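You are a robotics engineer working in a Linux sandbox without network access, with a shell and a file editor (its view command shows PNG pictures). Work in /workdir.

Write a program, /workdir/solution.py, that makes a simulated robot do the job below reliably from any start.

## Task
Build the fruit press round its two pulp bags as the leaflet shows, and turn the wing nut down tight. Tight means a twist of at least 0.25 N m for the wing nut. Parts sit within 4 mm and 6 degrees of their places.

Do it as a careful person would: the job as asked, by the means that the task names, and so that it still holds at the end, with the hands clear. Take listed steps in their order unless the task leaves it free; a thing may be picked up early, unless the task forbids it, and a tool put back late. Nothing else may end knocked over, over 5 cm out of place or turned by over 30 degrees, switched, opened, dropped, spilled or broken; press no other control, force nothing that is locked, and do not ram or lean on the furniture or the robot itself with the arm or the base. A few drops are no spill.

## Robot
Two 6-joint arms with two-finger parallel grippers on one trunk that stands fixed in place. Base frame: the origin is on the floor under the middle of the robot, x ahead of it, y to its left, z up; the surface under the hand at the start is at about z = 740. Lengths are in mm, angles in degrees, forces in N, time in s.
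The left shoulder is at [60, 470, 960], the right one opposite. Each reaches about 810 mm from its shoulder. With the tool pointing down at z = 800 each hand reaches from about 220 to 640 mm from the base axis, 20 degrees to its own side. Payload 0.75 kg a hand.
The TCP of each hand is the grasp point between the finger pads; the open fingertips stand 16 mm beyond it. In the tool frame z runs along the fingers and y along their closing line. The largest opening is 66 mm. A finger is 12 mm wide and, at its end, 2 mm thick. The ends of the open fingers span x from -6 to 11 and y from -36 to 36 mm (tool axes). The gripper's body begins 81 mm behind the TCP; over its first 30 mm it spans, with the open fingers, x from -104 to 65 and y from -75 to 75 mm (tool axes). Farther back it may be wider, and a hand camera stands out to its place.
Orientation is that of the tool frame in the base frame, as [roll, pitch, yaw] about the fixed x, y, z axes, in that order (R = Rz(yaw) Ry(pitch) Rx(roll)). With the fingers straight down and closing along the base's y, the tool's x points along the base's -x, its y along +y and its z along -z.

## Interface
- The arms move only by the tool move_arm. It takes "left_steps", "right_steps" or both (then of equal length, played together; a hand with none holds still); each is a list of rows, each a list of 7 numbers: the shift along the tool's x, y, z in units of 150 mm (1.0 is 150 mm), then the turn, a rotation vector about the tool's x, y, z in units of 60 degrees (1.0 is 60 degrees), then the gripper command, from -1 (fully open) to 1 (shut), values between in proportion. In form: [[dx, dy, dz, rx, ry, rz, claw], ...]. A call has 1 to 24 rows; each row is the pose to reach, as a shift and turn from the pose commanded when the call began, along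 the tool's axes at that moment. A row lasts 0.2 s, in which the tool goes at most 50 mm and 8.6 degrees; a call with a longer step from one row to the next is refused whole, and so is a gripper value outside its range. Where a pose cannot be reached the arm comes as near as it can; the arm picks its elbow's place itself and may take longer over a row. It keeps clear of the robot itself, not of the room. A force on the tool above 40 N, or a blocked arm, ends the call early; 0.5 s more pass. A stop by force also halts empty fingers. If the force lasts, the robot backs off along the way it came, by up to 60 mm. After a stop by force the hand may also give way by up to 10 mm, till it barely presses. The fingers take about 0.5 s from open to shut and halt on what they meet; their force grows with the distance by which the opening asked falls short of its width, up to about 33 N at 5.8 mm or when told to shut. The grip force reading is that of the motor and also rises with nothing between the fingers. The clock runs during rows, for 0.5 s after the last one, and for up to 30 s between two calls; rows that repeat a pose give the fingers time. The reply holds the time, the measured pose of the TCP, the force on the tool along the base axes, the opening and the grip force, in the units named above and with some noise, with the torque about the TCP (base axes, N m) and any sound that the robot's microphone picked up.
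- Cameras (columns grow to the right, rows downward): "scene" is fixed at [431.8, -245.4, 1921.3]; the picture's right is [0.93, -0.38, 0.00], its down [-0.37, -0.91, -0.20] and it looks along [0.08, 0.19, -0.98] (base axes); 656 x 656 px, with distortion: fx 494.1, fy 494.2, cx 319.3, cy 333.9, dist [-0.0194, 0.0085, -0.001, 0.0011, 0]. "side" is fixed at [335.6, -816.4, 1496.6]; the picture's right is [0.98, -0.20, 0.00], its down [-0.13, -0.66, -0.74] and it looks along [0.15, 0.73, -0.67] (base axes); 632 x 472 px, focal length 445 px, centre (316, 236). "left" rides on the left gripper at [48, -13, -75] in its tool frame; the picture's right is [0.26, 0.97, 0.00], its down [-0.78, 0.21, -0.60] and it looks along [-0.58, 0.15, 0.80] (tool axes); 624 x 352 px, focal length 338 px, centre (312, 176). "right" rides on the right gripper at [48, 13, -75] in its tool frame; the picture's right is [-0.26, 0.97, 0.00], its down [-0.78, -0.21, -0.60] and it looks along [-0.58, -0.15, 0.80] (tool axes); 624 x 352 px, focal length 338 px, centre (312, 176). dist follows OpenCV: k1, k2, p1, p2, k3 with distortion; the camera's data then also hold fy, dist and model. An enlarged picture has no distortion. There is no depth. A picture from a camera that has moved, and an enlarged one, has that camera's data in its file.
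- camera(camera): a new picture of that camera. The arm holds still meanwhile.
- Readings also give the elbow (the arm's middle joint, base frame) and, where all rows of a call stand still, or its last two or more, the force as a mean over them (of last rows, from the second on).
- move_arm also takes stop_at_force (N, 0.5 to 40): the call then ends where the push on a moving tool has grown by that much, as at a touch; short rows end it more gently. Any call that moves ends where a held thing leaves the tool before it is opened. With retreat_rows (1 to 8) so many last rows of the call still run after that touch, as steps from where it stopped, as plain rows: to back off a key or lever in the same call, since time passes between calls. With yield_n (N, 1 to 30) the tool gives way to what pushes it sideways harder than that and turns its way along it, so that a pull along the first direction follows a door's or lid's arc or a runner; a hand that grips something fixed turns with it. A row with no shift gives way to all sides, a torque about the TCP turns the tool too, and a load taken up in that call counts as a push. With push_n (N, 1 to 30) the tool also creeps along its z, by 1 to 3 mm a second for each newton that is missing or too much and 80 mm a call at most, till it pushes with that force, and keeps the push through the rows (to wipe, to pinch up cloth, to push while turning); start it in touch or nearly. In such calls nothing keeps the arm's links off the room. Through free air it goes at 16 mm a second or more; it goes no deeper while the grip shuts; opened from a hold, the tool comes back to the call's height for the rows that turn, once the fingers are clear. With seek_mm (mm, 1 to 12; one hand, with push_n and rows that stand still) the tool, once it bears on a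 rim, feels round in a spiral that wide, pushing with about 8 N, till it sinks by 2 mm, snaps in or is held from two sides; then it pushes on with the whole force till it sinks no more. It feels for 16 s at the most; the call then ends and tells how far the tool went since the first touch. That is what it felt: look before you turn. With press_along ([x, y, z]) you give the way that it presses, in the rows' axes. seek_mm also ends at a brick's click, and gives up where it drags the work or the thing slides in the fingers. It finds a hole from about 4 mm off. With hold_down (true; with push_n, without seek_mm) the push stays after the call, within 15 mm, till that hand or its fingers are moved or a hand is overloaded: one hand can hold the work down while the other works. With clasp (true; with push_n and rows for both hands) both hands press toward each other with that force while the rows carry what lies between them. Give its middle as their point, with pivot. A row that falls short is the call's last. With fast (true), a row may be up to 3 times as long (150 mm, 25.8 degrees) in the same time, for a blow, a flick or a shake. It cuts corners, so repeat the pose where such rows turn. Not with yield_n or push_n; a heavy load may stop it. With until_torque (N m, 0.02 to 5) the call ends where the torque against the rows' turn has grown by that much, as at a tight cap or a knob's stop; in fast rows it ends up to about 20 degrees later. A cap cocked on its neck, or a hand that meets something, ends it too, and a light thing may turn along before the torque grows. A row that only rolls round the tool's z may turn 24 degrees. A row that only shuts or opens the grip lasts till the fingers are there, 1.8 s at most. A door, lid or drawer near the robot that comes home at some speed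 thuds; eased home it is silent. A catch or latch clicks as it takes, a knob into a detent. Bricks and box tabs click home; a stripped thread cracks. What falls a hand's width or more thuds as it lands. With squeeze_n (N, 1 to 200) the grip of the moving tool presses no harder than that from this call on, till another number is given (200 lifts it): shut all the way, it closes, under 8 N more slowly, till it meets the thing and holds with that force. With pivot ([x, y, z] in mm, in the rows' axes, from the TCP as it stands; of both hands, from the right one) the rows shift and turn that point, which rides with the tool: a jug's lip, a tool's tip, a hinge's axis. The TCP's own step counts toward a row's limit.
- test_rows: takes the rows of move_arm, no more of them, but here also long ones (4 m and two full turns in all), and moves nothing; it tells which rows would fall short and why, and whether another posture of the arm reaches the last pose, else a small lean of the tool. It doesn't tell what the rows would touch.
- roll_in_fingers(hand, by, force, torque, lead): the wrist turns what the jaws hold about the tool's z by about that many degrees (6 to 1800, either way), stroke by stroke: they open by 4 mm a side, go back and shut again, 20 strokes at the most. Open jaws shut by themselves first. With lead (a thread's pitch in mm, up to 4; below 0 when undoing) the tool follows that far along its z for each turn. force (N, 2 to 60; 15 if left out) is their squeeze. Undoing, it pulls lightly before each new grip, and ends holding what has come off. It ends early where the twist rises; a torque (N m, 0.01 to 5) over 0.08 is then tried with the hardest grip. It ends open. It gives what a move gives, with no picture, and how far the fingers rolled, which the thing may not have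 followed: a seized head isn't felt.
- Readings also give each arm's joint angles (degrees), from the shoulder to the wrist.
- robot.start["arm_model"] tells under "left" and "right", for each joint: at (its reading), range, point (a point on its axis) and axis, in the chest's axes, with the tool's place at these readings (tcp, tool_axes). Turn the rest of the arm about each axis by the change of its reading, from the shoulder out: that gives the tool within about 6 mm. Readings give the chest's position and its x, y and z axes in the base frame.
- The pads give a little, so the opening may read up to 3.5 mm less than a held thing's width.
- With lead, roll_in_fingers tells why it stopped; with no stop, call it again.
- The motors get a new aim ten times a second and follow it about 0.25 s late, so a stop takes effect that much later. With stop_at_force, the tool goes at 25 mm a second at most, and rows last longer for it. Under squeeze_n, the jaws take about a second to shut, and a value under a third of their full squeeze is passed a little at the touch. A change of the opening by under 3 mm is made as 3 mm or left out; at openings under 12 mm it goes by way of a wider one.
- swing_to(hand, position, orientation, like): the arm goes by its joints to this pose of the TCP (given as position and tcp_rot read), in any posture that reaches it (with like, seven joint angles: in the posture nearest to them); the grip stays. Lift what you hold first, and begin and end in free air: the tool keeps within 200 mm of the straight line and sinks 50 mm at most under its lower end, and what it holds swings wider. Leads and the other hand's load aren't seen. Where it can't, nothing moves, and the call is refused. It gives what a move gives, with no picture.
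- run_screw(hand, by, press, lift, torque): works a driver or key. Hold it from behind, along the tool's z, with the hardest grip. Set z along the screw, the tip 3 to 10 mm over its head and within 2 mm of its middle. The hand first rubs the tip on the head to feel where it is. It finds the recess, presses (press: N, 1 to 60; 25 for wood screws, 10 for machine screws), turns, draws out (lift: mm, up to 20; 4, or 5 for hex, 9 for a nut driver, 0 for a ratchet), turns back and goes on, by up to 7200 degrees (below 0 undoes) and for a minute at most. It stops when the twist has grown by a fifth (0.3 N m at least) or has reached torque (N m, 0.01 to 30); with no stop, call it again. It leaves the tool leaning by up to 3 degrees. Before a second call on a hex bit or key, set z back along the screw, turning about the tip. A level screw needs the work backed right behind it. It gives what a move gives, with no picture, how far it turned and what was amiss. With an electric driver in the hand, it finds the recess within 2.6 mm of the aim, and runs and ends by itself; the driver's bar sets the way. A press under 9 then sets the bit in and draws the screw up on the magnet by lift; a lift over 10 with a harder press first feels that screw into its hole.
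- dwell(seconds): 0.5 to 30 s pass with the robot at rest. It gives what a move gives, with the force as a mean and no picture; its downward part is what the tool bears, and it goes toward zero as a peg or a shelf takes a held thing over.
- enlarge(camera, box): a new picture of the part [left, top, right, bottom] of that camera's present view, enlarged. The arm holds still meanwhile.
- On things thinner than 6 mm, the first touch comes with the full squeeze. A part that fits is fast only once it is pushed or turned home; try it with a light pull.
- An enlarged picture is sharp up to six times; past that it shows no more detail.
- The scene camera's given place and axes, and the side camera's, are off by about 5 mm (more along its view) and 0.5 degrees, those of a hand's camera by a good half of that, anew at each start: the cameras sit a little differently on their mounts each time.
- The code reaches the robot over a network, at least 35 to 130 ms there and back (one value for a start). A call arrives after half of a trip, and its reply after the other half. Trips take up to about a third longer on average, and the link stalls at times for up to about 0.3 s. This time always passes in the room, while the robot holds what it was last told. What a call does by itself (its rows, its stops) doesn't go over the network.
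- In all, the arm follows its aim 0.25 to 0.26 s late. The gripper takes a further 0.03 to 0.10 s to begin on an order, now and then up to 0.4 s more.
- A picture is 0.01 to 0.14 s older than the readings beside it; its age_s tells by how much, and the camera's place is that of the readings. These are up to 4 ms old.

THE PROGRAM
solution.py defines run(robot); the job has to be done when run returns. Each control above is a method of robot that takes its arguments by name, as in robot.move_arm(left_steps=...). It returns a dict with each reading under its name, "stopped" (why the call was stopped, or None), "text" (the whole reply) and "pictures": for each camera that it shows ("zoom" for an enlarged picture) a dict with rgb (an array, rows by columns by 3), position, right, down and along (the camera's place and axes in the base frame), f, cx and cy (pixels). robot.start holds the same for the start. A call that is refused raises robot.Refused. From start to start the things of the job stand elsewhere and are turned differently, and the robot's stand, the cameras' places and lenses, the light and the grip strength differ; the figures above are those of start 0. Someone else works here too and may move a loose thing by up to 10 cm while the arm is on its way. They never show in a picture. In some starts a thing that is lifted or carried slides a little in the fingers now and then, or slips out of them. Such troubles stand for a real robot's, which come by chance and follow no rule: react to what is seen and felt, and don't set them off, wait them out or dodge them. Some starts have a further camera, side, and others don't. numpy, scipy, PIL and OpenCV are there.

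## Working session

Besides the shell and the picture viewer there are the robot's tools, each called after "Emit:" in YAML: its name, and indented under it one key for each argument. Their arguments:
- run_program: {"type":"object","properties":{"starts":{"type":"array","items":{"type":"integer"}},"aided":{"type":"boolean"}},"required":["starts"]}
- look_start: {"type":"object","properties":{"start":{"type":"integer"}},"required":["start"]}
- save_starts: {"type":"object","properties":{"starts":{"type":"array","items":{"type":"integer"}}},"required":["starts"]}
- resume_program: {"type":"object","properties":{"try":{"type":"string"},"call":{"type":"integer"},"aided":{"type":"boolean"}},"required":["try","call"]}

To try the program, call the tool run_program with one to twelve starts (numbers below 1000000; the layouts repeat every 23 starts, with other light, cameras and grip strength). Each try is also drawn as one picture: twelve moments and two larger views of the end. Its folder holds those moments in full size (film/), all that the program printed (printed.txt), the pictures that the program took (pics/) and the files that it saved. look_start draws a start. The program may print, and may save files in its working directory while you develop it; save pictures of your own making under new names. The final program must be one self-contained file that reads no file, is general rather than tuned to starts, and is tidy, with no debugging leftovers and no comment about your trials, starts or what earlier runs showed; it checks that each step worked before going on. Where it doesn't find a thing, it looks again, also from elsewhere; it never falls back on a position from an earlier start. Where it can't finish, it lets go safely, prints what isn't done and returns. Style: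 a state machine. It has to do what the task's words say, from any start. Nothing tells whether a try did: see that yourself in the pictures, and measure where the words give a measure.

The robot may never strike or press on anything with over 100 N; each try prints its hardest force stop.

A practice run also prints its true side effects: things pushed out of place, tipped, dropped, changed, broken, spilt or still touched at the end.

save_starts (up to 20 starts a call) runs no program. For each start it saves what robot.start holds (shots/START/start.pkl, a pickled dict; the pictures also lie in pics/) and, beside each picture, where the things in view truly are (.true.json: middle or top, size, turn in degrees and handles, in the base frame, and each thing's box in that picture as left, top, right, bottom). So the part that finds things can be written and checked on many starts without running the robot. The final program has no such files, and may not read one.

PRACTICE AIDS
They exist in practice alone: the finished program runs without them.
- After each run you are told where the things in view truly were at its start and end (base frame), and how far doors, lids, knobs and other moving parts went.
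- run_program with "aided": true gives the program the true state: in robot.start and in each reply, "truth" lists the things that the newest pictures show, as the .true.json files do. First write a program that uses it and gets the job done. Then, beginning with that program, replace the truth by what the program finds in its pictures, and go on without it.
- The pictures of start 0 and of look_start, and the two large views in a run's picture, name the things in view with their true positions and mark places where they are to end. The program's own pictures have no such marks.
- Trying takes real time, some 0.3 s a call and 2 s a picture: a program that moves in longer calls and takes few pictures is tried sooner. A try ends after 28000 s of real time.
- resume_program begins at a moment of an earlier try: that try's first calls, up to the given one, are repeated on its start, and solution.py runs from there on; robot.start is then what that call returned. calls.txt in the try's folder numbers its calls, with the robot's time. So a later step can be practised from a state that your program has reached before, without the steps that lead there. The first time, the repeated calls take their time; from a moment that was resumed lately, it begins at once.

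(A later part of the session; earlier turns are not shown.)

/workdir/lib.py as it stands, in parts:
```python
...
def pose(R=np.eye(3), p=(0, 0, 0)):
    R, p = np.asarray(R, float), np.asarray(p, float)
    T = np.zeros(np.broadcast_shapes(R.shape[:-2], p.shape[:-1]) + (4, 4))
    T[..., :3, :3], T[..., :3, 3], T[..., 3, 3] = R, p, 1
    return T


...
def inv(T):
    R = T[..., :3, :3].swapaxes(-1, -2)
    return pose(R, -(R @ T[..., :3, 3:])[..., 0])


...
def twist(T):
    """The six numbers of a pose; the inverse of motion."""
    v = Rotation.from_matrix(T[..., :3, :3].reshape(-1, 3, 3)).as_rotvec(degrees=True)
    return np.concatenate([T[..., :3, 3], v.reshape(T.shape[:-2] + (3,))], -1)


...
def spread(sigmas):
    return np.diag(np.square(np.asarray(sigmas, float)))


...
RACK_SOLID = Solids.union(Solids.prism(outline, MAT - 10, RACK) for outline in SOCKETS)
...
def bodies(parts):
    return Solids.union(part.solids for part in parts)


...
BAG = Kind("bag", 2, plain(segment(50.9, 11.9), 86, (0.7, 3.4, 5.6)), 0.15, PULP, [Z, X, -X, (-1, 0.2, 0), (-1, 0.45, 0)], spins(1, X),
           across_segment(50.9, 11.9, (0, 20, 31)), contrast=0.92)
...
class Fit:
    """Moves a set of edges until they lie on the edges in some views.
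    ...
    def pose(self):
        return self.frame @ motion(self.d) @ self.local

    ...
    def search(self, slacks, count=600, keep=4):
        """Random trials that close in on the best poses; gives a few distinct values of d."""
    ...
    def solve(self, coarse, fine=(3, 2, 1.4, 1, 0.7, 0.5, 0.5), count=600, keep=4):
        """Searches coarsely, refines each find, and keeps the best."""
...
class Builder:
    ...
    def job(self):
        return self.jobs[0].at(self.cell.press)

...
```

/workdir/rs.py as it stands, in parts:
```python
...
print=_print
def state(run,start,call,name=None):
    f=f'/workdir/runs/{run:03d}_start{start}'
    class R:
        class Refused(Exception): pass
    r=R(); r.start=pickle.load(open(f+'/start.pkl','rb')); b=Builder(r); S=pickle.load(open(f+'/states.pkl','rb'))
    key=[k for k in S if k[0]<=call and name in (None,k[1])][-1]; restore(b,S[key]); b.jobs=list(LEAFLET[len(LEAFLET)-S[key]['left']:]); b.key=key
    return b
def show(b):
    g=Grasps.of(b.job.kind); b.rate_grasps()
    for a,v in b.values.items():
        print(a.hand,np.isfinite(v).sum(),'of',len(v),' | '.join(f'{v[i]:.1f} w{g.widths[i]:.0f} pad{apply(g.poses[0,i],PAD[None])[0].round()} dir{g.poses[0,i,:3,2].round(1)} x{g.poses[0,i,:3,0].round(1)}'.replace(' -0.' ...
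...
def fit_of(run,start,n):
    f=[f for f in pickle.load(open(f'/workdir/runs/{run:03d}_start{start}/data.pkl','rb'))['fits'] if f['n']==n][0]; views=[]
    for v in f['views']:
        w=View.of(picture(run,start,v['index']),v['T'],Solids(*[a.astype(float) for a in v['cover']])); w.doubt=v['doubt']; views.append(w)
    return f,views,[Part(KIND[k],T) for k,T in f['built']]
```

View /workdir/tmp/a.png

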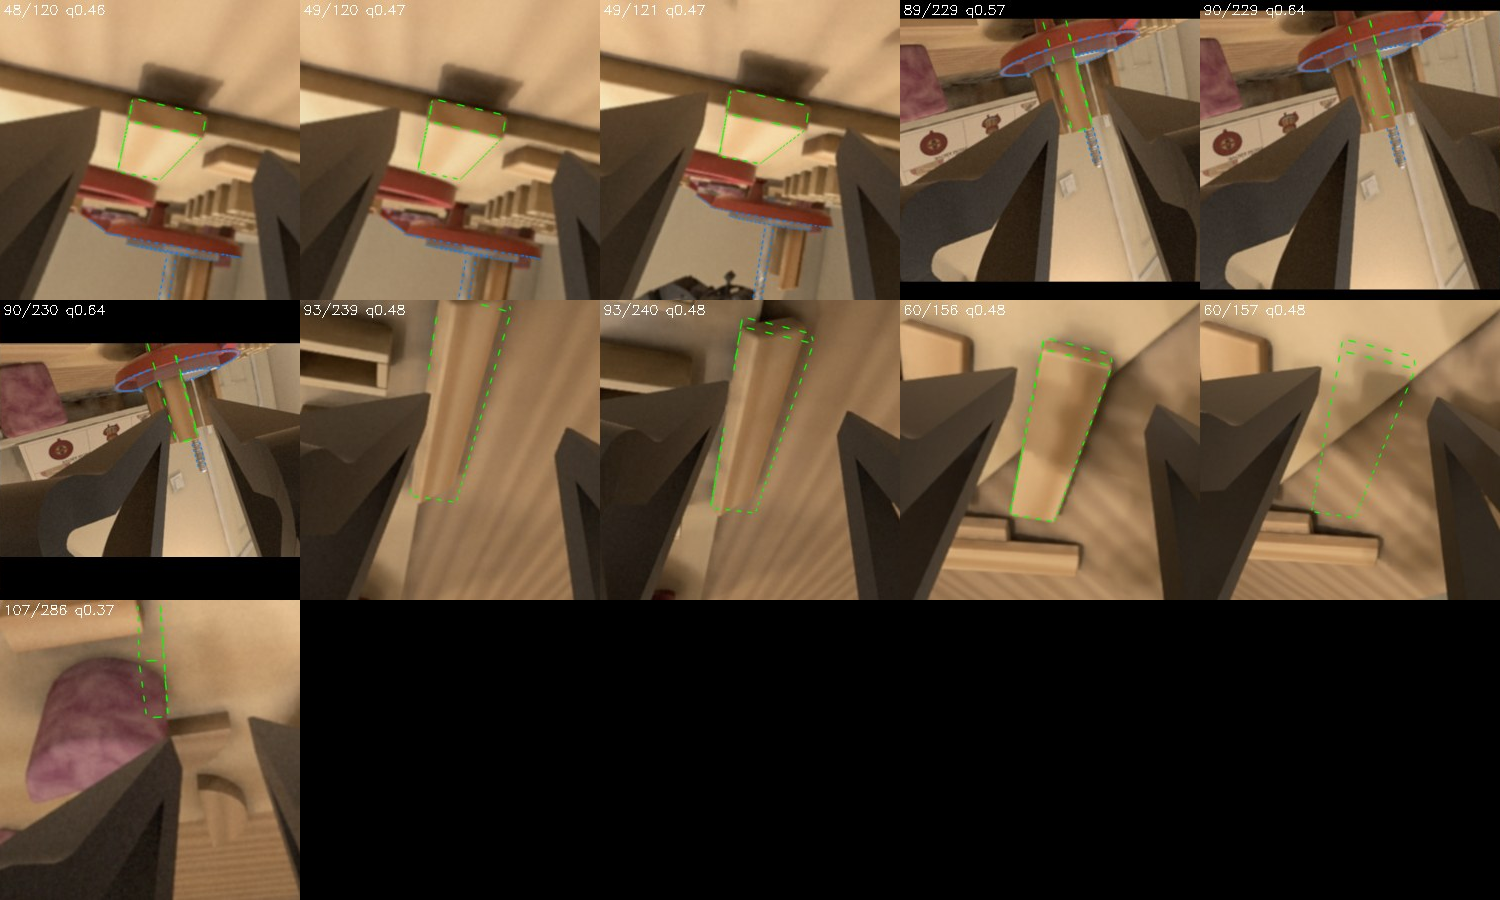

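```bash
cd /workdir && cat tools_sub.py && rm -rf tmp/src_v6 && cp -r src tmp/src_v6 && grep -n "def \|^class " src/10_geometry.py && sed -n '/^class Solids/,/^class Edges/p' src/10_geometry.py
```

```text
def sub(p,a,b,n=1):
    p=p if '/' in p or p.endswith('.py') else __import__('glob').glob(f'/workdir/src/{p}*.py')[0]
    s=open(p).read(); assert s.count(a)>=1,(p,a); open(p,'w').write(s.replace(a,b) if n==0 else s.replace(a,b,n))
def swap(p,start,end,new):
    """replace from the text start up to (not including) the text end"""
    p=p if '/' in p or p.endswith('.py') else __import__('glob').glob(f'/workdir/src/{p}*.py')[0]
    s=open(p).read(); i=s.index(start); j=s.index(end,i+1) if end else len(s); open(p,'w').write(s[:i]+new+s[j:])
20:class Trouble(Exception):
24:class Stopped(Trouble):
28:class OutOfReach(Trouble):
34:def unit(v):
39:def rot(v):
49:def pose(R=np.eye(3), p=(0, 0, 0)):
56:def shift(p):
60:def turn(axis, angle):
64:def inv(T):
69:def motion(d):
75:def twist(T):
81:def apply(T, points):
85:def heading(angle):
93:def azimuth(v):
97:def angle_between(a, b):
101:def between(A, B, parts):
106:def gone(A, B):
111:def spread(sigmas):
115:def carried(covariance, T):
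124:class Solids:
128:    def __init__(self, planes=np.zeros((0, PLANES, 4)), corners=np.zeros((0, CORNERS, 3)), margin=0.0):
136:    def hull(cls, points):
142:    def prism(cls, outline, low, high):
146:    def box(cls, xs, ys, zs):
150:    def union(cls, many):
154:    def __add__(self, other):
157:    def at(self, T):
160:    def grown(self, margin):
163:    def distance(self, points, reach=60.0):
167:    def gap(self, points, radii, most):
179:    def hide(self, points, eye):
199:class Edges:
202:    def __init__(self, table):
208:    def line(cls, a, b, first, second, step=7.0):
215:    def hull(cls, points, step=7.0):
223:    def wall(cls, outline, low, high, rims="top foot sides", step=7.0):
239:    def union(cls, many):
242:    def __add__(self, other):
245:    def __getitem__(self, which):
248:    def __len__(self):
251:    def at(self, T):
256:    def facing(self, eye):
263:def circle(radius, count=32):
267:def oblong(x, y):
271:def prism(outline, low, high):
275:def ring(inner, outer, low, high, count):
281:def skin(pieces, count):
293:def segment(radius, cut, count=14):
class Solids:
    """Convex bodies, each given by its planes and its corners, with a ball that holds it."""
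    PLANES, CORNERS = 16, 28

    def __init__(self, planes=np.zeros((0, PLANES, 4)), corners=np.zeros((0, CORNERS, 3)), margin=0.0):
        self.planes, self.corners = planes, corners
        middle = (corners.min(1) + corners.max(1)) / 2
        radius = np.linalg.norm(corners - middle[:, None], axis=2).max(1, initial=0)
        self.balls = np.c_[middle, radius + 2 * max(margin, 3)]
        self.sides = 1 + np.c_[(planes[:, 1:] == planes[:, :1]).all(2), np.ones(len(planes), bool)].argmax(1)

    @classmethod
    def hull(cls, points):
        planes = np.unique(ConvexHull(points).equations.round(4), axis=0)
        assert len(planes) <= cls.PLANES and len(points) <= cls.CORNERS
        return cls(np.resize(planes, (1, cls.PLANES, 4)), np.resize(points, (1, cls.CORNERS, 3)).astype(float))

    @classmethod
    def prism(cls, outline, low, high):
        return cls.hull(prism(outline, low, high))

    @classmethod
    def box(cls, xs, ys, zs):
        return cls.hull(list(itertools.product(xs, ys, zs)))

    @classmethod
    def union(cls, many):
        many = [cls(), *many]
        return cls(np.concatenate([s.planes for s in many]), np.concatenate([s.corners for s in many]))

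    def __add__(self, other):
        return Solids.union([self, other])

    def at(self, T):
        return Solids(self.planes @ inv(T), apply(T, self.corners))

    def grown(self, margin):
        return Solids(self.planes - [0, 0, 0, margin], self.corners, margin)

    def distance(self, points, reach=60.0):
        """How far points lie outside of the bodies (below zero: inside), up to reach."""
        return self.gap(points, 0.0, reach)

    def gap(self, points, radii, most):
        """How far balls about the points are from the bodies, up to most."""
        result = np.broadcast_to(radii + most, points.shape[:-1]).astype(np.float32).ravel()
        columns = np.ones((4, len(result)), np.float32)
        columns[:3] = points.reshape(-1, 3).T
        apart = np.maximum(columns[:3].min(1, initial=1e6) - self.balls[:, :3],
                           self.balls[:, :3] - columns[:3].max(1, initial=-1e6))
        near = np.linalg.norm(np.maximum(apart, 0), axis=1) < self.balls[:, 3] + np.max(radii) + most
        for planes, sides in zip(self.planes[near].astype(np.float32), self.sides[near]):
            np.minimum(result, (planes[:sides] @ columns).max(0), out=result)
        return result.reshape(points.shape[:-1]) - radii

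    def hide(self, points, eye):
        """Which of the points cannot be seen from the eye."""
        rays = points - eye
        length = np.linalg.norm(rays, axis=1, keepdims=True)
        towards = self.balls[:, :3] - eye
        along = rays / length @ towards.T
        radius = self.balls[:, 3]
        ray, body = np.nonzero(((towards ** 2).sum(1) - along ** 2 < radius ** 2)
                               & (along > -radius) & (along < length + radius))
        planes = self.planes[body]
        start = planes[..., :3] @ eye + planes[..., 3]
        rate = (planes[..., :3] @ rays[ray][..., None])[..., 0] + 1e-9
        crossing = -start / rate
        enter = np.where(rate < 0, crossing, 0).max(1, initial=0)
        leave = np.where(rate > 0, crossing, 1).min(1, initial=1)
        hidden = np.zeros(len(points), bool)
        hidden[ray[enter < leave]] = True
        return hidden


class Edges:
```

```bash
cd /workdir && ./lg 24 44 764 790 | grep -vE "cam |pan q" | cut -c1-170; for s in 44 47 48 55 56 60 61 72 40 51; do ./lg 24 $s | grep -A14 "PICK hoop" | grep -E "PICK|jaws . 0|look_in" | sed -E 's/ q\[.*//; s/^[0-9]+s c[0-9]+ //; s/views.*d \[/[/; s/ at.*//' | tr '\n' ';' | cut -c1-200; echo; done
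```

```text
935s c764 fit115 inspect stave q0.75 views [275,276,277] d [0.1 -0 1 -0.2 -0.1 0.8] at [-55.3 -18 853 ]
935s c764 MISFIT stave [0.14,0.08] [0.1 -0 1 -0.2 -0.1 0.8]
935s c764 CHOOSE hoop 
935s c764 PICK hoop take hoop[-136 286 762] left w16 pad[-32 55 -1] dir[-0.27,-0.22,-0.94] q[1 23 124 19 49 -156] way[0 0 70] then None score 12.3 skew 0
938s c765 jaws l 26 -> 26.0 force 0.1
942s c766 swing l [1 12 122 17 61 -152] 2 err [-0 -0.8 0.5 -0.1 -0.3 0 ]
943s c767 glide l 4mm miss [-2.2 0.4 -1.3] F [-4 0 2] open 26.0
943s c768 fit116 close_in hoop q0.80 views [278] d [-0.5 -1.3 -0 0.6 -0.9 0 ] at [-136.9 284.6 761.9]
945s c769 glide l 36mm miss [-1.9 0.3 -1.9] F [0 1 2] open 26.0
945s c770 fit117 close_in hoop q0.77 views [278,279] d [-0.7 -1 -0.5 -0.1 -0.8 -0 ] at [-137.1 284.8 761.4]
946s c771 glide l 34mm miss [0.1 0.1 0 ] F [-2 -0 3] open 26.0
948s c772 jaws l 0 -> 16.0 force 25.3
950s c773 glide l 71mm miss [-0.5 1.4 0.6] F [-0 0 -7] open 21.2
950s c775 fit118 look_in_hand hoop q0.69 views [280,281] d [-2.2 -0.6 -4.4 23.5 -3.6 -6.9] at [-142.2 289.6 810.1]
950s c775 EXAMINE hoop 
954s c776 swing r [0 -60 122 0 112 0] 1 err [0.7 -0.8 0.1 -0.2 0.1 0.9]
957s c777 swing_to [38 -9 0 134 -14 -14 -90] [37.7,-7.6,0.0,134.6,-14.2,-13.7,-90.1]
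960s c779 swing l [47 -8 138 -21 -32 -75] 2 err [0.3 -0.2 -0.2 0.1 0.2 -0.4]
961s c780 glide l 4mm miss [-0.6 -1.2 -1.4] F [-1 -0 2] open 20.8
963s c783 glide l 2mm miss [0.1 0.5 -0.3] F [3 -3 -5] open 13.2
963s c785 PRINT EXAMINE: the hoop does not show clearly in the hand
963s c785 RECOVER hoop 
968s c786 CARRY hoop 
968s c786 PUT hoop put [0 0 907] drop 8 q[28 30 76 32 64 -138] in[[0.0,0.0,35.0],[0.0,0.0,70.0]] back[3 34 61] score 2.4
969s c787 swing_to [39 2 0 106 1 14 -128] [38.7,1.9,0.0,107.2,-0.1,13.7,-127.5]
973s c789 swing l [28 28 67 30 74 -132] 2 err [-0.2 -0.1 0 0.2 0.2 0.1]
973s c789 jaws r 66 -> 66.0 force 0.0
977s c790 swing r [46 36 60 16 57 -17] 1 err [0.2 -0.2 0.3 0 0.2 -0.1]
PICK hoop take hoop[-136 286 762] left w16 pad[-32 55 -1] dir[-0.27,-0.22,-0.94];jaws l 0 -> 16.0 force 25.3;fit118 look_in_hand hoop q0.69 [-2.2 -0.6 -4.4 23.5 -3.6 -6.9];PICK hoop take hoop[-124 150

PICK hoop take hoop[-126 204 762] left w16 pad[0 64 3] dir[-0.64,-0.07,-0.76];jaws l 0 -> 16.0 force 21.1;fit121 look_in_hand hoop q0.72 [-1 -1.6 -0.3 1.1 -0.5 0.8];

PICK hoop take hoop[-133 228 762] left w16 pad[-64 0 3] dir[0.07,-0.76,-0.64];jaws l 0 -> 16.2 force 33.7;fit125 look_in_hand hoop q0.79 [-2 -1.4 -3.5 -2 -0.6 -1.4];

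PICK hoop take hoop[-125 250 762] left w16 pad[45 45 3] dir[0.58,-0.5,-0.64];jaws l 0 -> 16.7 force 33.1;PRINT PICK: the left arm stopped: stopped in row 5 (left hand): the held thing left the tool; t

PICK hoop take hoop[-171 247 762] left w16 pad[55 -32 3] dir[-0.38,-0.67,-0.64];jaws l 0 -> 16.9 force 24.8;fit108 look_in_hand hoop q0.81 [-2.7 1.2 -3.4 1.9 0.2 1.5];

PICK hoop take hoop[-184 317 761] left w16 pad[-31 56 2] dir[-0.27,-0.21,-0.94];jaws l 0 -> 16.5 force 29.9;fit107 look_in_hand hoop q0.75 [-0.6 -0.4 -0.3 0.1 0.5 0.8];

PICK hoop take hoop[-176 243 761] left w16 pad[62 -17 -1] dir[-0.05,-0.5,-0.86];jaws l 0 -> 14.7 force 21.1;fit128 look_in_hand hoop q0.71 [0.6 0.6 -1.1 0.3 -2.1 0.7];PICK hoop take hoop[-125 195 761]

PICK hoop take hoop[-174 225 762] left w16 pad[55 -32 3] dir[-0.29,-0.71,-0.64];jaws l 0 -> 16.1 force 32.8;fit122 look_in_hand hoop q0.67 [-0.1 0.9 -0.7 0.7 -0.1 0.4];


PICK hoop take hoop[-125 250 762] left w16 pad[-62 -14 5] dir[0.34,-0.69,-0.64];jaws l 0 -> 16.8 force 21.1;fit136 look_in_hand hoop q0.82 [-1.5 -1.4 -1.7 0.6 -2.4 -1.1];
```

```bash
cd /workdir && for s in 47 48 55 56 60 61 72 51; do ./lg 24 $s | grep -E "PUT hoop" | cut -c1-150 | head -3; done; ./lg 24 51 905 950 | grep -vE "cam |pan q" | cut -c1-150 | head -30; cat > tmp/a2.py <<'E'
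from rs import *
b=state(24,51,890,'CHOOSE'); print(b.key,b.job.kind.name,[a.shoulder for a in b.cell.arms]); show(b)
b=state(24,61,1000,'CHOOSE'); print(b.key,b.job.kind.name,[a.shoulder for a in b.cell.arms]); show(b)
E
timeout 300 ./py tmp/a2.py
```

```text
1404s c995 PUT hoop put [0 0 907] drop 0 q[39 39 63 28 47 -45] in[[0.0,0.0,35.0],[0.0,0.0,70.0]] back[-13 43 54] score 0.9
1053s c815 PUT hoop put [0 0 907] drop 0 q[58 45 58 -34 34 43] in[[0.0,0.0,35.0],[0.0,0.0,70.0]] back[0 0 70] score 1.2
1231s c1032 PUT hoop put [0 0 907] drop 0 q[38 48 47 -140 -70 106] in[[0.0,0.0,35.0],[0.0,0.0,70.0]] back[0 0 70] score 0.0
794s c641 PUT hoop put [0 0 907] drop 0 q[37 44 60 30 33 -37] in[[0.0,0.0,35.0],[0.0,0.0,70.0]] back[0 0 70] score 0.4
905s c678 PUT hoop put [0 0 907] drop 0 q[35 37 61 21 79 -87] in[[0.0,0.0,35.0],[0.0,0.0,70.0]] back[12 21 66] score 0.5
1253s c984 PUT hoop put [0 0 907] drop 0 q[47 46 47 -17 62 39] in[[0.0,0.0,35.0],[0.0,0.0,70.0]] back[-32 8 62] score -1.1
1368s c1085 PUT hoop put [0 0 907] drop 0 q[48 45 49 -19 61 40] in[[0.0,0.0,35.0],[0.0,0.0,70.0]] back[0 0 70] score -0.8
1480s c1185 PUT hoop put [0 0 907] drop 0 q[48 45 50 -20 59 41] in[[0.0,0.0,35.0],[0.0,0.0,70.0]] back[0 0 70] score -0.5
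975s c778 PUT hoop put [0 0 907] drop 0 q[26 41 64 -132 -48 105] in[[0.0,0.0,35.0],[0.0,0.0,70.0]] back[0 0 70] score 0.9
1180s c920 PUT hoop put [0 0 907] drop 0 q[45 56 36 28 50 -41] in[[-5.0,15.0,47.0],[-11.0,35.0,109.0]] back[-14 50 47] score -1.2
1220s c945 PUT hoop put [0 0 907] drop 0 q[46 58 29 23 54 -35] in[[-13.0,9.0,47.0],[-29.0,21.0,109.0]] back[-15 47 50] score -4.1
1164s c906 fit133 inspect stave q0.75 views [331,332,333] d [0.6 -0.1 1.2 -0.5 -0.4 -0.9] at [-54.8 -18.1 853.2]
1164s c906 MISFIT stave [0.15,0.12] [0.6 -0.1 1.2 -0.5 -0.4 -0.9]
1164s c906 CHOOSE hoop 
1164s c906 PICK hoop take hoop[-125 250 762] left w16 pad[-62 -14 5] dir[0.34,-0.69,-0.64] q[34 31 128 -44 -32 20] way[0 0 70] then None score 7.2 ske
1167s c907 jaws l 26 -> 25.9 force 0.1
1168s c908 swing_to [37 20 0 119 -50 -14 35] [37.0,21.8,0.0,118.8,-49.6,-13.4,34.5]
1171s c910 swing l [34 18 129 -61 -25 39] 1 err [-0.1 -0.4 -0.1 -0.4 0.2 0.7]
1172s c911 glide l 4mm miss [1.2 0.2 -1.3] F [0 0 3] open 25.9
1172s c912 fit134 close_in hoop q0.82 views [334] d [2.6 -1.5 0.3 1.1 0.7 -0 ] at [-122.8 248.6 762.2]
1174s c913 glide l 34mm miss [-0.1 -0.8 -1.4] F [-3 2 3] open 25.9
1174s c914 fit135 close_in hoop q0.77 views [334,335] d [1.8 -2.3 -0.1 1.1 -0.1 0.1] at [-123.6 247.8 761.8]
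1175s c915 glide l 35mm miss [0.2 2.4 -1.2] F [-2 2 4] open 25.9
1176s c916 glide l 2mm miss [-0.4 0.1 -0.7] F [-1 1 -3] open 25.9
1178s c917 jaws l 0 -> 16.8 force 21.1
1180s c918 glide l 73mm miss [0.8 -1.6 2.5] F [3 -2 -8] open 16.6
1180s c920 fit136 look_in_hand hoop q0.82 views [336,337] d [-1.5 -1.4 -1.7 0.6 -2.4 -1.1] at [-123.4 246.1 834.6]
1180s c920 CARRY hoop 
1180s c920 PUT hoop put [0 0 907] drop 0 q[45 56 36 28 50 -41] in[[-5.0,15.0,47.0],[-11.0,35.0,109.0]] back[-14 50 47] score -1.2
1185s c921 swing r [0 -60 122 0 112 0] 1 err [-4.9 -0.5 -0.5 0.7 0.5 -4.3]
1186s c922 REFUSED swing_to it found no way there; nothing moved
1191s c924 swing l [43 45 36 26 60 -37] 2 err [-0.2 -1 0.3 0.3 -0 0.2]
1192s c925 jaws r 66 -> 66.0 force 0.1
1197s c926 swing r [11 42 73 97 77 47] 1 err [0.1 0.8 -1.1 -0.1 0 0.1]
1198s c927 glide r 3mm miss [1.3 1.3 -2.1] F [11 1 -3] open 66.0
1199s c928 glide l 2mm miss [0.7 2.1 6.7] F [-12 11 -6] open 16.6
1199s c931 fit137 measure_load hoop q0.70 views [338,339,340] d [-0.2 -0.6 0.2 -0.1 -0 -0.4] at [-10.4 37.1 1045.2]
1203s c932 glide l 118mm miss [0.7 -0.1 3.9] F [-6 7 -2] open 16.6
1203s c935 fit138 measure_load hoop q0.70 views [341,342,343] d [0 0.4 0.3 0.7 -0.3 -0.4] at [2.1 -0.3 932.7]
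1203s c935 STANDING OUT [-18 162 -162]
1203s c935 q [array([44.,56.,34.,28.,51.,-41]),array([12.,43.,73.,97.,77.,47])] ['_state','put','put','gather_staves','g','glide','joints']
(851, 'CHOOSE') stave [array([-515.4,  541.5,  962.8]), array([-508.9, -395.3,  963.2])]
left 43 of 893 2.7 w10 pad[ 0 0 52.] dir[ 0 08 06] x[ 0  0.6 08] | -0.6 w10 pad[ 0 10 54.] dir[ 0 08 06] x[ 0  0.6 08] | -1.6 w10 pad[ 0 3 53.] dir[ 0 09 05] x[ 0 05 0.9] | -3.4 w10 pad[ 0 5 43.] dir[ 0  0.9 05] x[ 0 05 09]
right 253 of 893 3.8 w10 pad[ 0 0 52.] dir[ 0 08 06] x[ 0  0.6 08] | 2.1 w10 pad[ 0 0 42.] dir[ 0 05 09] x[ 0  0.9 05] | 1.4 w30 pad[-2 0 54.] dir[ 0.6 0 08] x[0.8 0 0.6] | 1.1 w30 pad[-1 0 58.] dir[ 0.5 0 09] x[0.9 0 0.5] | 0.7 w30 pad[-2 0 57.] dir[ 0.6 0 08] x[0.8 0 0.6]
(972, 'CHOOSE') hoop [array([-452. ,  491.2,  961.5]), array([-451. , -454.1,  964.1])]
left 36 of 126 -1.2 w16 pad[64 0 -1.] dir[ 0 05 09] x[ 0  0.9 05] | -3.0 w16 pad[64 2 5.] dir[ 0 08 06] x[ 0  0.6 08] | -3.9 w16 pad[64 0 3.] dir[ 0  0.3 09] x[0 0.9 0.3]
right 44 of 126 -1.4 w16 pad[64 0 3.] dir[ 0 08 06] x[ 0  0.6 08] | -2.1 w16 pad[64 0 -1.] dir[ 0 06 08] x[ 0  0.8 06] | -2.9 w16 pad[64 2 5.] dir[ 0 06 08] x[ 0  0.8 06] | -3.4 w16 pad[64 1 6.] dir[ 0 03 09] x[ 0 09 0.3]
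```

```bash
cd /workdir && cat > tmp/a3.py <<'E'
from rs import *
import re
for run,start in [(24,s) for s in (48,56,72,47,55,32,61)]:
    for line in open(f'/workdir/runs/{run:03d}_start{start}/log.txt'):
        m=re.search(r'fit(\d+) inspect bag',line)
        if not m: continue
        f,views,built=fit_of(run,start,int(m.group(1))); cover=RACK_SOLID+bodies(built); o=[]
        for sig in (f['sigmas'],(3,3,2,0.3,0.3,4)):
            fit=Fit(BAG.edges,f['guess'],views,f['frame'],spread(sig),cover,BAG.core).solve((4,3,2),count=240)
            o.append(f"q{fit.quality/BAG.contrast:.2f} n{fit.count} {twist(inv(f['frame'])@fit.pose@inv(f['guess'])@f['frame'])}")
        print(start,m.group(1),len(views),f['guess'][:3,3].round(),*o)
E
timeout 500 ./py tmp/a3.py
```

```text
48 141 3 [ 31.  -0. 861.] q0.79 n90 [-0.3 -0.4  1.2 -0.6 -0.3  0.5] q0.78 n89 [-0.4 -0.2  1.2 -0.  -0.1  0.4]
48 148 3 [-31.   0. 861.] q0.85 n90 [-0.8  3.8  0.5 -1.3  2.5 -4.4] q0.73 n88 [ 0.2  4.9  0.8 -0.1  0.3 -4.7]
48 149 2 [-31.   0. 861.] q0.82 n45 [-1.1  4.2 -0.7 -1.2  1.8 -3.7] q0.79 n39 [ 0.2  4.7 -0.5 -0.1 -0.  -3.7]
48 150 2 [-31.   0. 861.] q0.78 n84 [ 0.3  2.3  1.  -3.4  0.  -3.4] q0.74 n81 [ 0.2  4.8  0.5 -0.1 -0.  -4. ]
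56 125 3 [ 31.   0. 861.] q0.80 n92 [-1.8 -3.   0.2  1.8  0.1  0.5] q0.77 n95 [-1.7 -3.3  0.2  0.5 -0.1  0.6]
56 126 2 [ 31.   0. 861.] q0.75 n119 [-1.9 -3.1  0.9  1.5  0.1  0.5] q0.72 n125 [-1.9 -3.4  1.2  0.5 -0.   0.6]
56 129 2 [ 31.   0. 861.] q0.78 n70 [ 2.2 -0.1  0.6  0.8 -0.2  0.8] q0.77 n70 [ 2.1 -0.2  0.6  0.2 -0.2  0.8]
56 140 3 [-31.   0. 861.] q0.71 n92 [ 1.9  3.5  0.9 -0.3 -1.6 -3.2] q0.80 n70 [ 0.3  2.6 -0.1 -0.1  0.1 -2.4]
56 141 2 [-31.   0. 861.] q0.72 n103 [ 0.9  1.7  3.  -2.4 -0.4 -3.4] q0.70 n99 [ 0.3  2.5  1.4 -0.1  0.  -1.5]
72 139 3 [ 31.   0. 861.] q0.82 n82 [ 0.1 -0.8  0.8 -1.   0.2 -0.1] q0.82 n83 [ 0.2 -0.5  0.9 -0.1  0.1 -0.2]
72 150 3 [-31.   0. 861.] q0.86 n92 [-0.6 -0.5  1.1  0.2  0.6  1.1] q0.87 n91 [-0.4 -0.4  1.   0.   0.2  1. ]
47 140 3 [ 31.   0. 861.] q0.74 n112 [ 1.9 -2.2  2.3  0.3 -0.3 -2.2] q0.73 n112 [ 1.9 -2.3  2.2  0.1 -0.2 -2.2]
47 141 2 [ 31.   0. 861.] q0.58 n118 [ 0.6 -0.5  1.9  0.7  1.3  2.1] q0.61 n107 [ 2.2 -3.8  0.7 -0.2 -0.3 -3.1]
47 158 3 [-31.   0. 861.] q0.82 n72 [-0.6 -1.8 -0.3 -0.2 -0.8  3.4] q0.80 n72 [-0.8 -2.  -0.1 -0.1 -0.3  3.5]
55 153 3 [ 31.   0. 861.] q0.74 n111 [-2.1 -3.4  1.5  0.6 -0.7 -0.5] q0.73 n111 [-2.4 -3.4  1.5  0.2 -0.2 -0.3]
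55 154 2 [ 31.   0. 861.] q0.77 n107 [-1.4 -4.7 -0.4  0.2 -0.9 -0.5] q0.74 n107 [-1.5 -4.8 -0.6  0.1 -0.5 -0.3]
55 155 2 [ 31.   0. 861.] q0.77 n107 [-1.5 -4.7 -0.7  0.3 -0.6 -0.4] q0.76 n107 [-1.6 -4.7 -0.8  0.1 -0.2 -0.3]
55 158 2 [ 31.   0. 861.] q0.80 n70 [ 0.8 -0.6  1.5  0.5 -0.4 -0.1] q0.76 n71 [ 0.8 -0.7  1.5  0.1 -0.2 -0.2]
32 13 3 [ 31.   0. 861.] q0.74 n150 [-2.8 -4.5  1.2  0.3 -0.4  1.1] q0.73 n149 [-2.9 -4.5  1.2  0.1 -0.3  1. ]
32 14 2 [ 31.   0. 861.] q0.74 n119 [-2.8 -4.6  1.1  0.1 -0.2  0.9] q0.74 n119 [-2.8 -4.6  1.1  0.  -0.1  0.8]
32 15 2 [ 31.   0. 861.] q0.60 n116 [-2.7 -3.3  1.9 -0.8 -1.3  4.1] q0.68 n106 [-3.  -3.9  2.1  0.1  0.1  1.4]
32 18 3 [ 31.   0. 861.] q0.69 n163 [5.1 1.2 1.4 0.4 0.2 0.8] q0.68 n163 [ 5.1  1.   1.4 -0.   0.1  0.8]
32 19 2 [ 31.   0. 861.] q0.78 n142 [5.  2.5 2.6 1.  0.3 0.8] q0.75 n143 [5.  2.4 2.6 0.3 0.2 0.8]
32 20 2 [ 31.   0. 861.] q0.72 n134 [5.2 1.5 0.8 1.5 0.2 0.6] q0.69 n134 [5.2 1.  1.2 0.1 0.1 0.6]
32 23 2 [ 31.   0. 861.] q0.53 n131 [ 4.6  0.4  0.9 -0.2 -0.1  2.1] q0.61 n131 [ 5.1  0.7  0.7 -0.   0.2  1.4]
32 24 2 [ 31.   0. 861.] q0.69 n134 [4.9 1.8 0.8 1.5 0.2 1.1] q0.67 n134 [5.  1.4 1.2 0.1 0.1 1.1]
32 25 2 [ 31.   0. 861.] q0.76 n143 [4.7 2.9 2.8 1.3 0.3 1.3] q0.74 n142 [4.7 2.7 2.8 0.3 0.2 1.3]
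32 28 2 [ 31.   0. 861.] q0.68 n90 [ 6.3  2.2  0.8  0.6 -0.   3.2] q0.68 n90 [ 6.3  2.1  0.9  0.2 -0.1  3.2]
32 29 2 [ 31.   0. 861.] q0.72 n134 [6.1 2.6 1.6 0.1 0.3 3.2] q0.72 n134 [6.1 2.7 1.6 0.  0.2 3.2]
32 30 2 [ 31.   0. 861.] q0.67 n133 [5.9 2.2 0.9 0.8 0.2 3.1] q0.67 n133 [5.9 2.  1.2 0.  0.1 3.1]
32 37 3 [ 31.   0. 861.] q0.76 n168 [-1.3 -3.   0.9  0.5 -0.2  0.1] q0.77 n169 [-1.3 -3.   1.1  0.1 -0.2  0. ]
32 38 2 [ 31.   0. 861.] q0.75 n120 [-1.3 -2.8  1.2  0.4  0.   0.3] q0.73 n121 [-1.2 -2.8  1.2  0.1 -0.   0.4]
32 41 2 [ 31.   0. 861.] q0.71 n104 [ 3.3  0.9 -0.   0.5  0.   0.2] q0.72 n104 [3.3 0.9 0.  0.1 0.  0.1]
32 42 2 [ 31.   0. 861.] q0.68 n126 [ 3.2  1.3  0.8  1.   0.2 -0.1] q0.67 n126 [ 3.3  1.2  1.1  0.2  0.1 -0.1]
32 45 2 [ 31.   0. 861.] q0.50 n127 [ 2.9  0.7 -0.8  0.5 -0.3  0.6] q0.59 n126 [ 3.1  0.8 -0.7  0.1  0.   0. ]
32 46 2 [ 31.   0. 861.] q0.67 n126 [ 2.7  1.4  1.   0.8  0.1 -0.1] q0.68 n126 [ 2.8  1.5  1.2  0.2 -0.  -0.1]
32 49 2 [ 31.   0. 861.] q0.60 n123 [ 3.   1.  -0.7  0.2  0.1  0. ] q0.60 n123 [ 3.   1.  -0.6  0.1  0.1  0. ]
32 50 2 [ 31.   0. 861.] q0.70 n126 [ 2.7  1.9  0.8  0.9  0.1 -0.2] q0.69 n126 [ 2.7  1.6  1.1  0.2  0.  -0.2]
61 166 3 [ 31.   0. 861.] q0.71 n106 [-0.7  3.5 -0.3 -0.5  0.1  1.1] q0.72 n106 [-0.6  3.7 -0.4 -0.1  0.   1.1]
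61 167 2 [ 31.   0. 861.] q0.68 n121 [-0.8  3.4  0.  -0.3 -0.1  0.9] q0.68 n121 [-0.8  3.4 -0.  -0.1 -0.1  0.8]
61 170 2 [ 31.   0. 861.] q0.75 n69 [ 2.4  0.4 -0.5  0.8  0.   1.8] q0.74 n67 [ 2.4  0.2 -0.2  0.2  0.1  1.9]
61 177 3 [-31.   0. 861.] q0.83 n75 [ 0.9  3.9  1.2 -1.2  1.3 -1.4] q0.82 n77 [ 1.5  4.5  1.1 -0.   0.1 -0.8]
61 178 2 [-31.   0. 861.] q0.61 n49 [ 1.6  3.1  0.5 -0.3 -0.1 -0.4] q0.74 n50 [ 1.6  3.3  0.5 -0.1 -0.  -0.4]
61 179 2 [-31.   0. 861.] q0.84 n77 [ 1.1  3.5  0.2 -1.9  1.  -1.3] q0.82 n78 [ 1.7  4.5  0.6 -0.2  0.1 -1.1]
61 182 2 [-31.   0. 861.] q0.85 n61 [ 1.9 -0.3  1.3 -0.2  0.4 -1.1] q0.89 n60 [ 2.1 -0.2  1.3 -0.  -0.1 -1. ]
```

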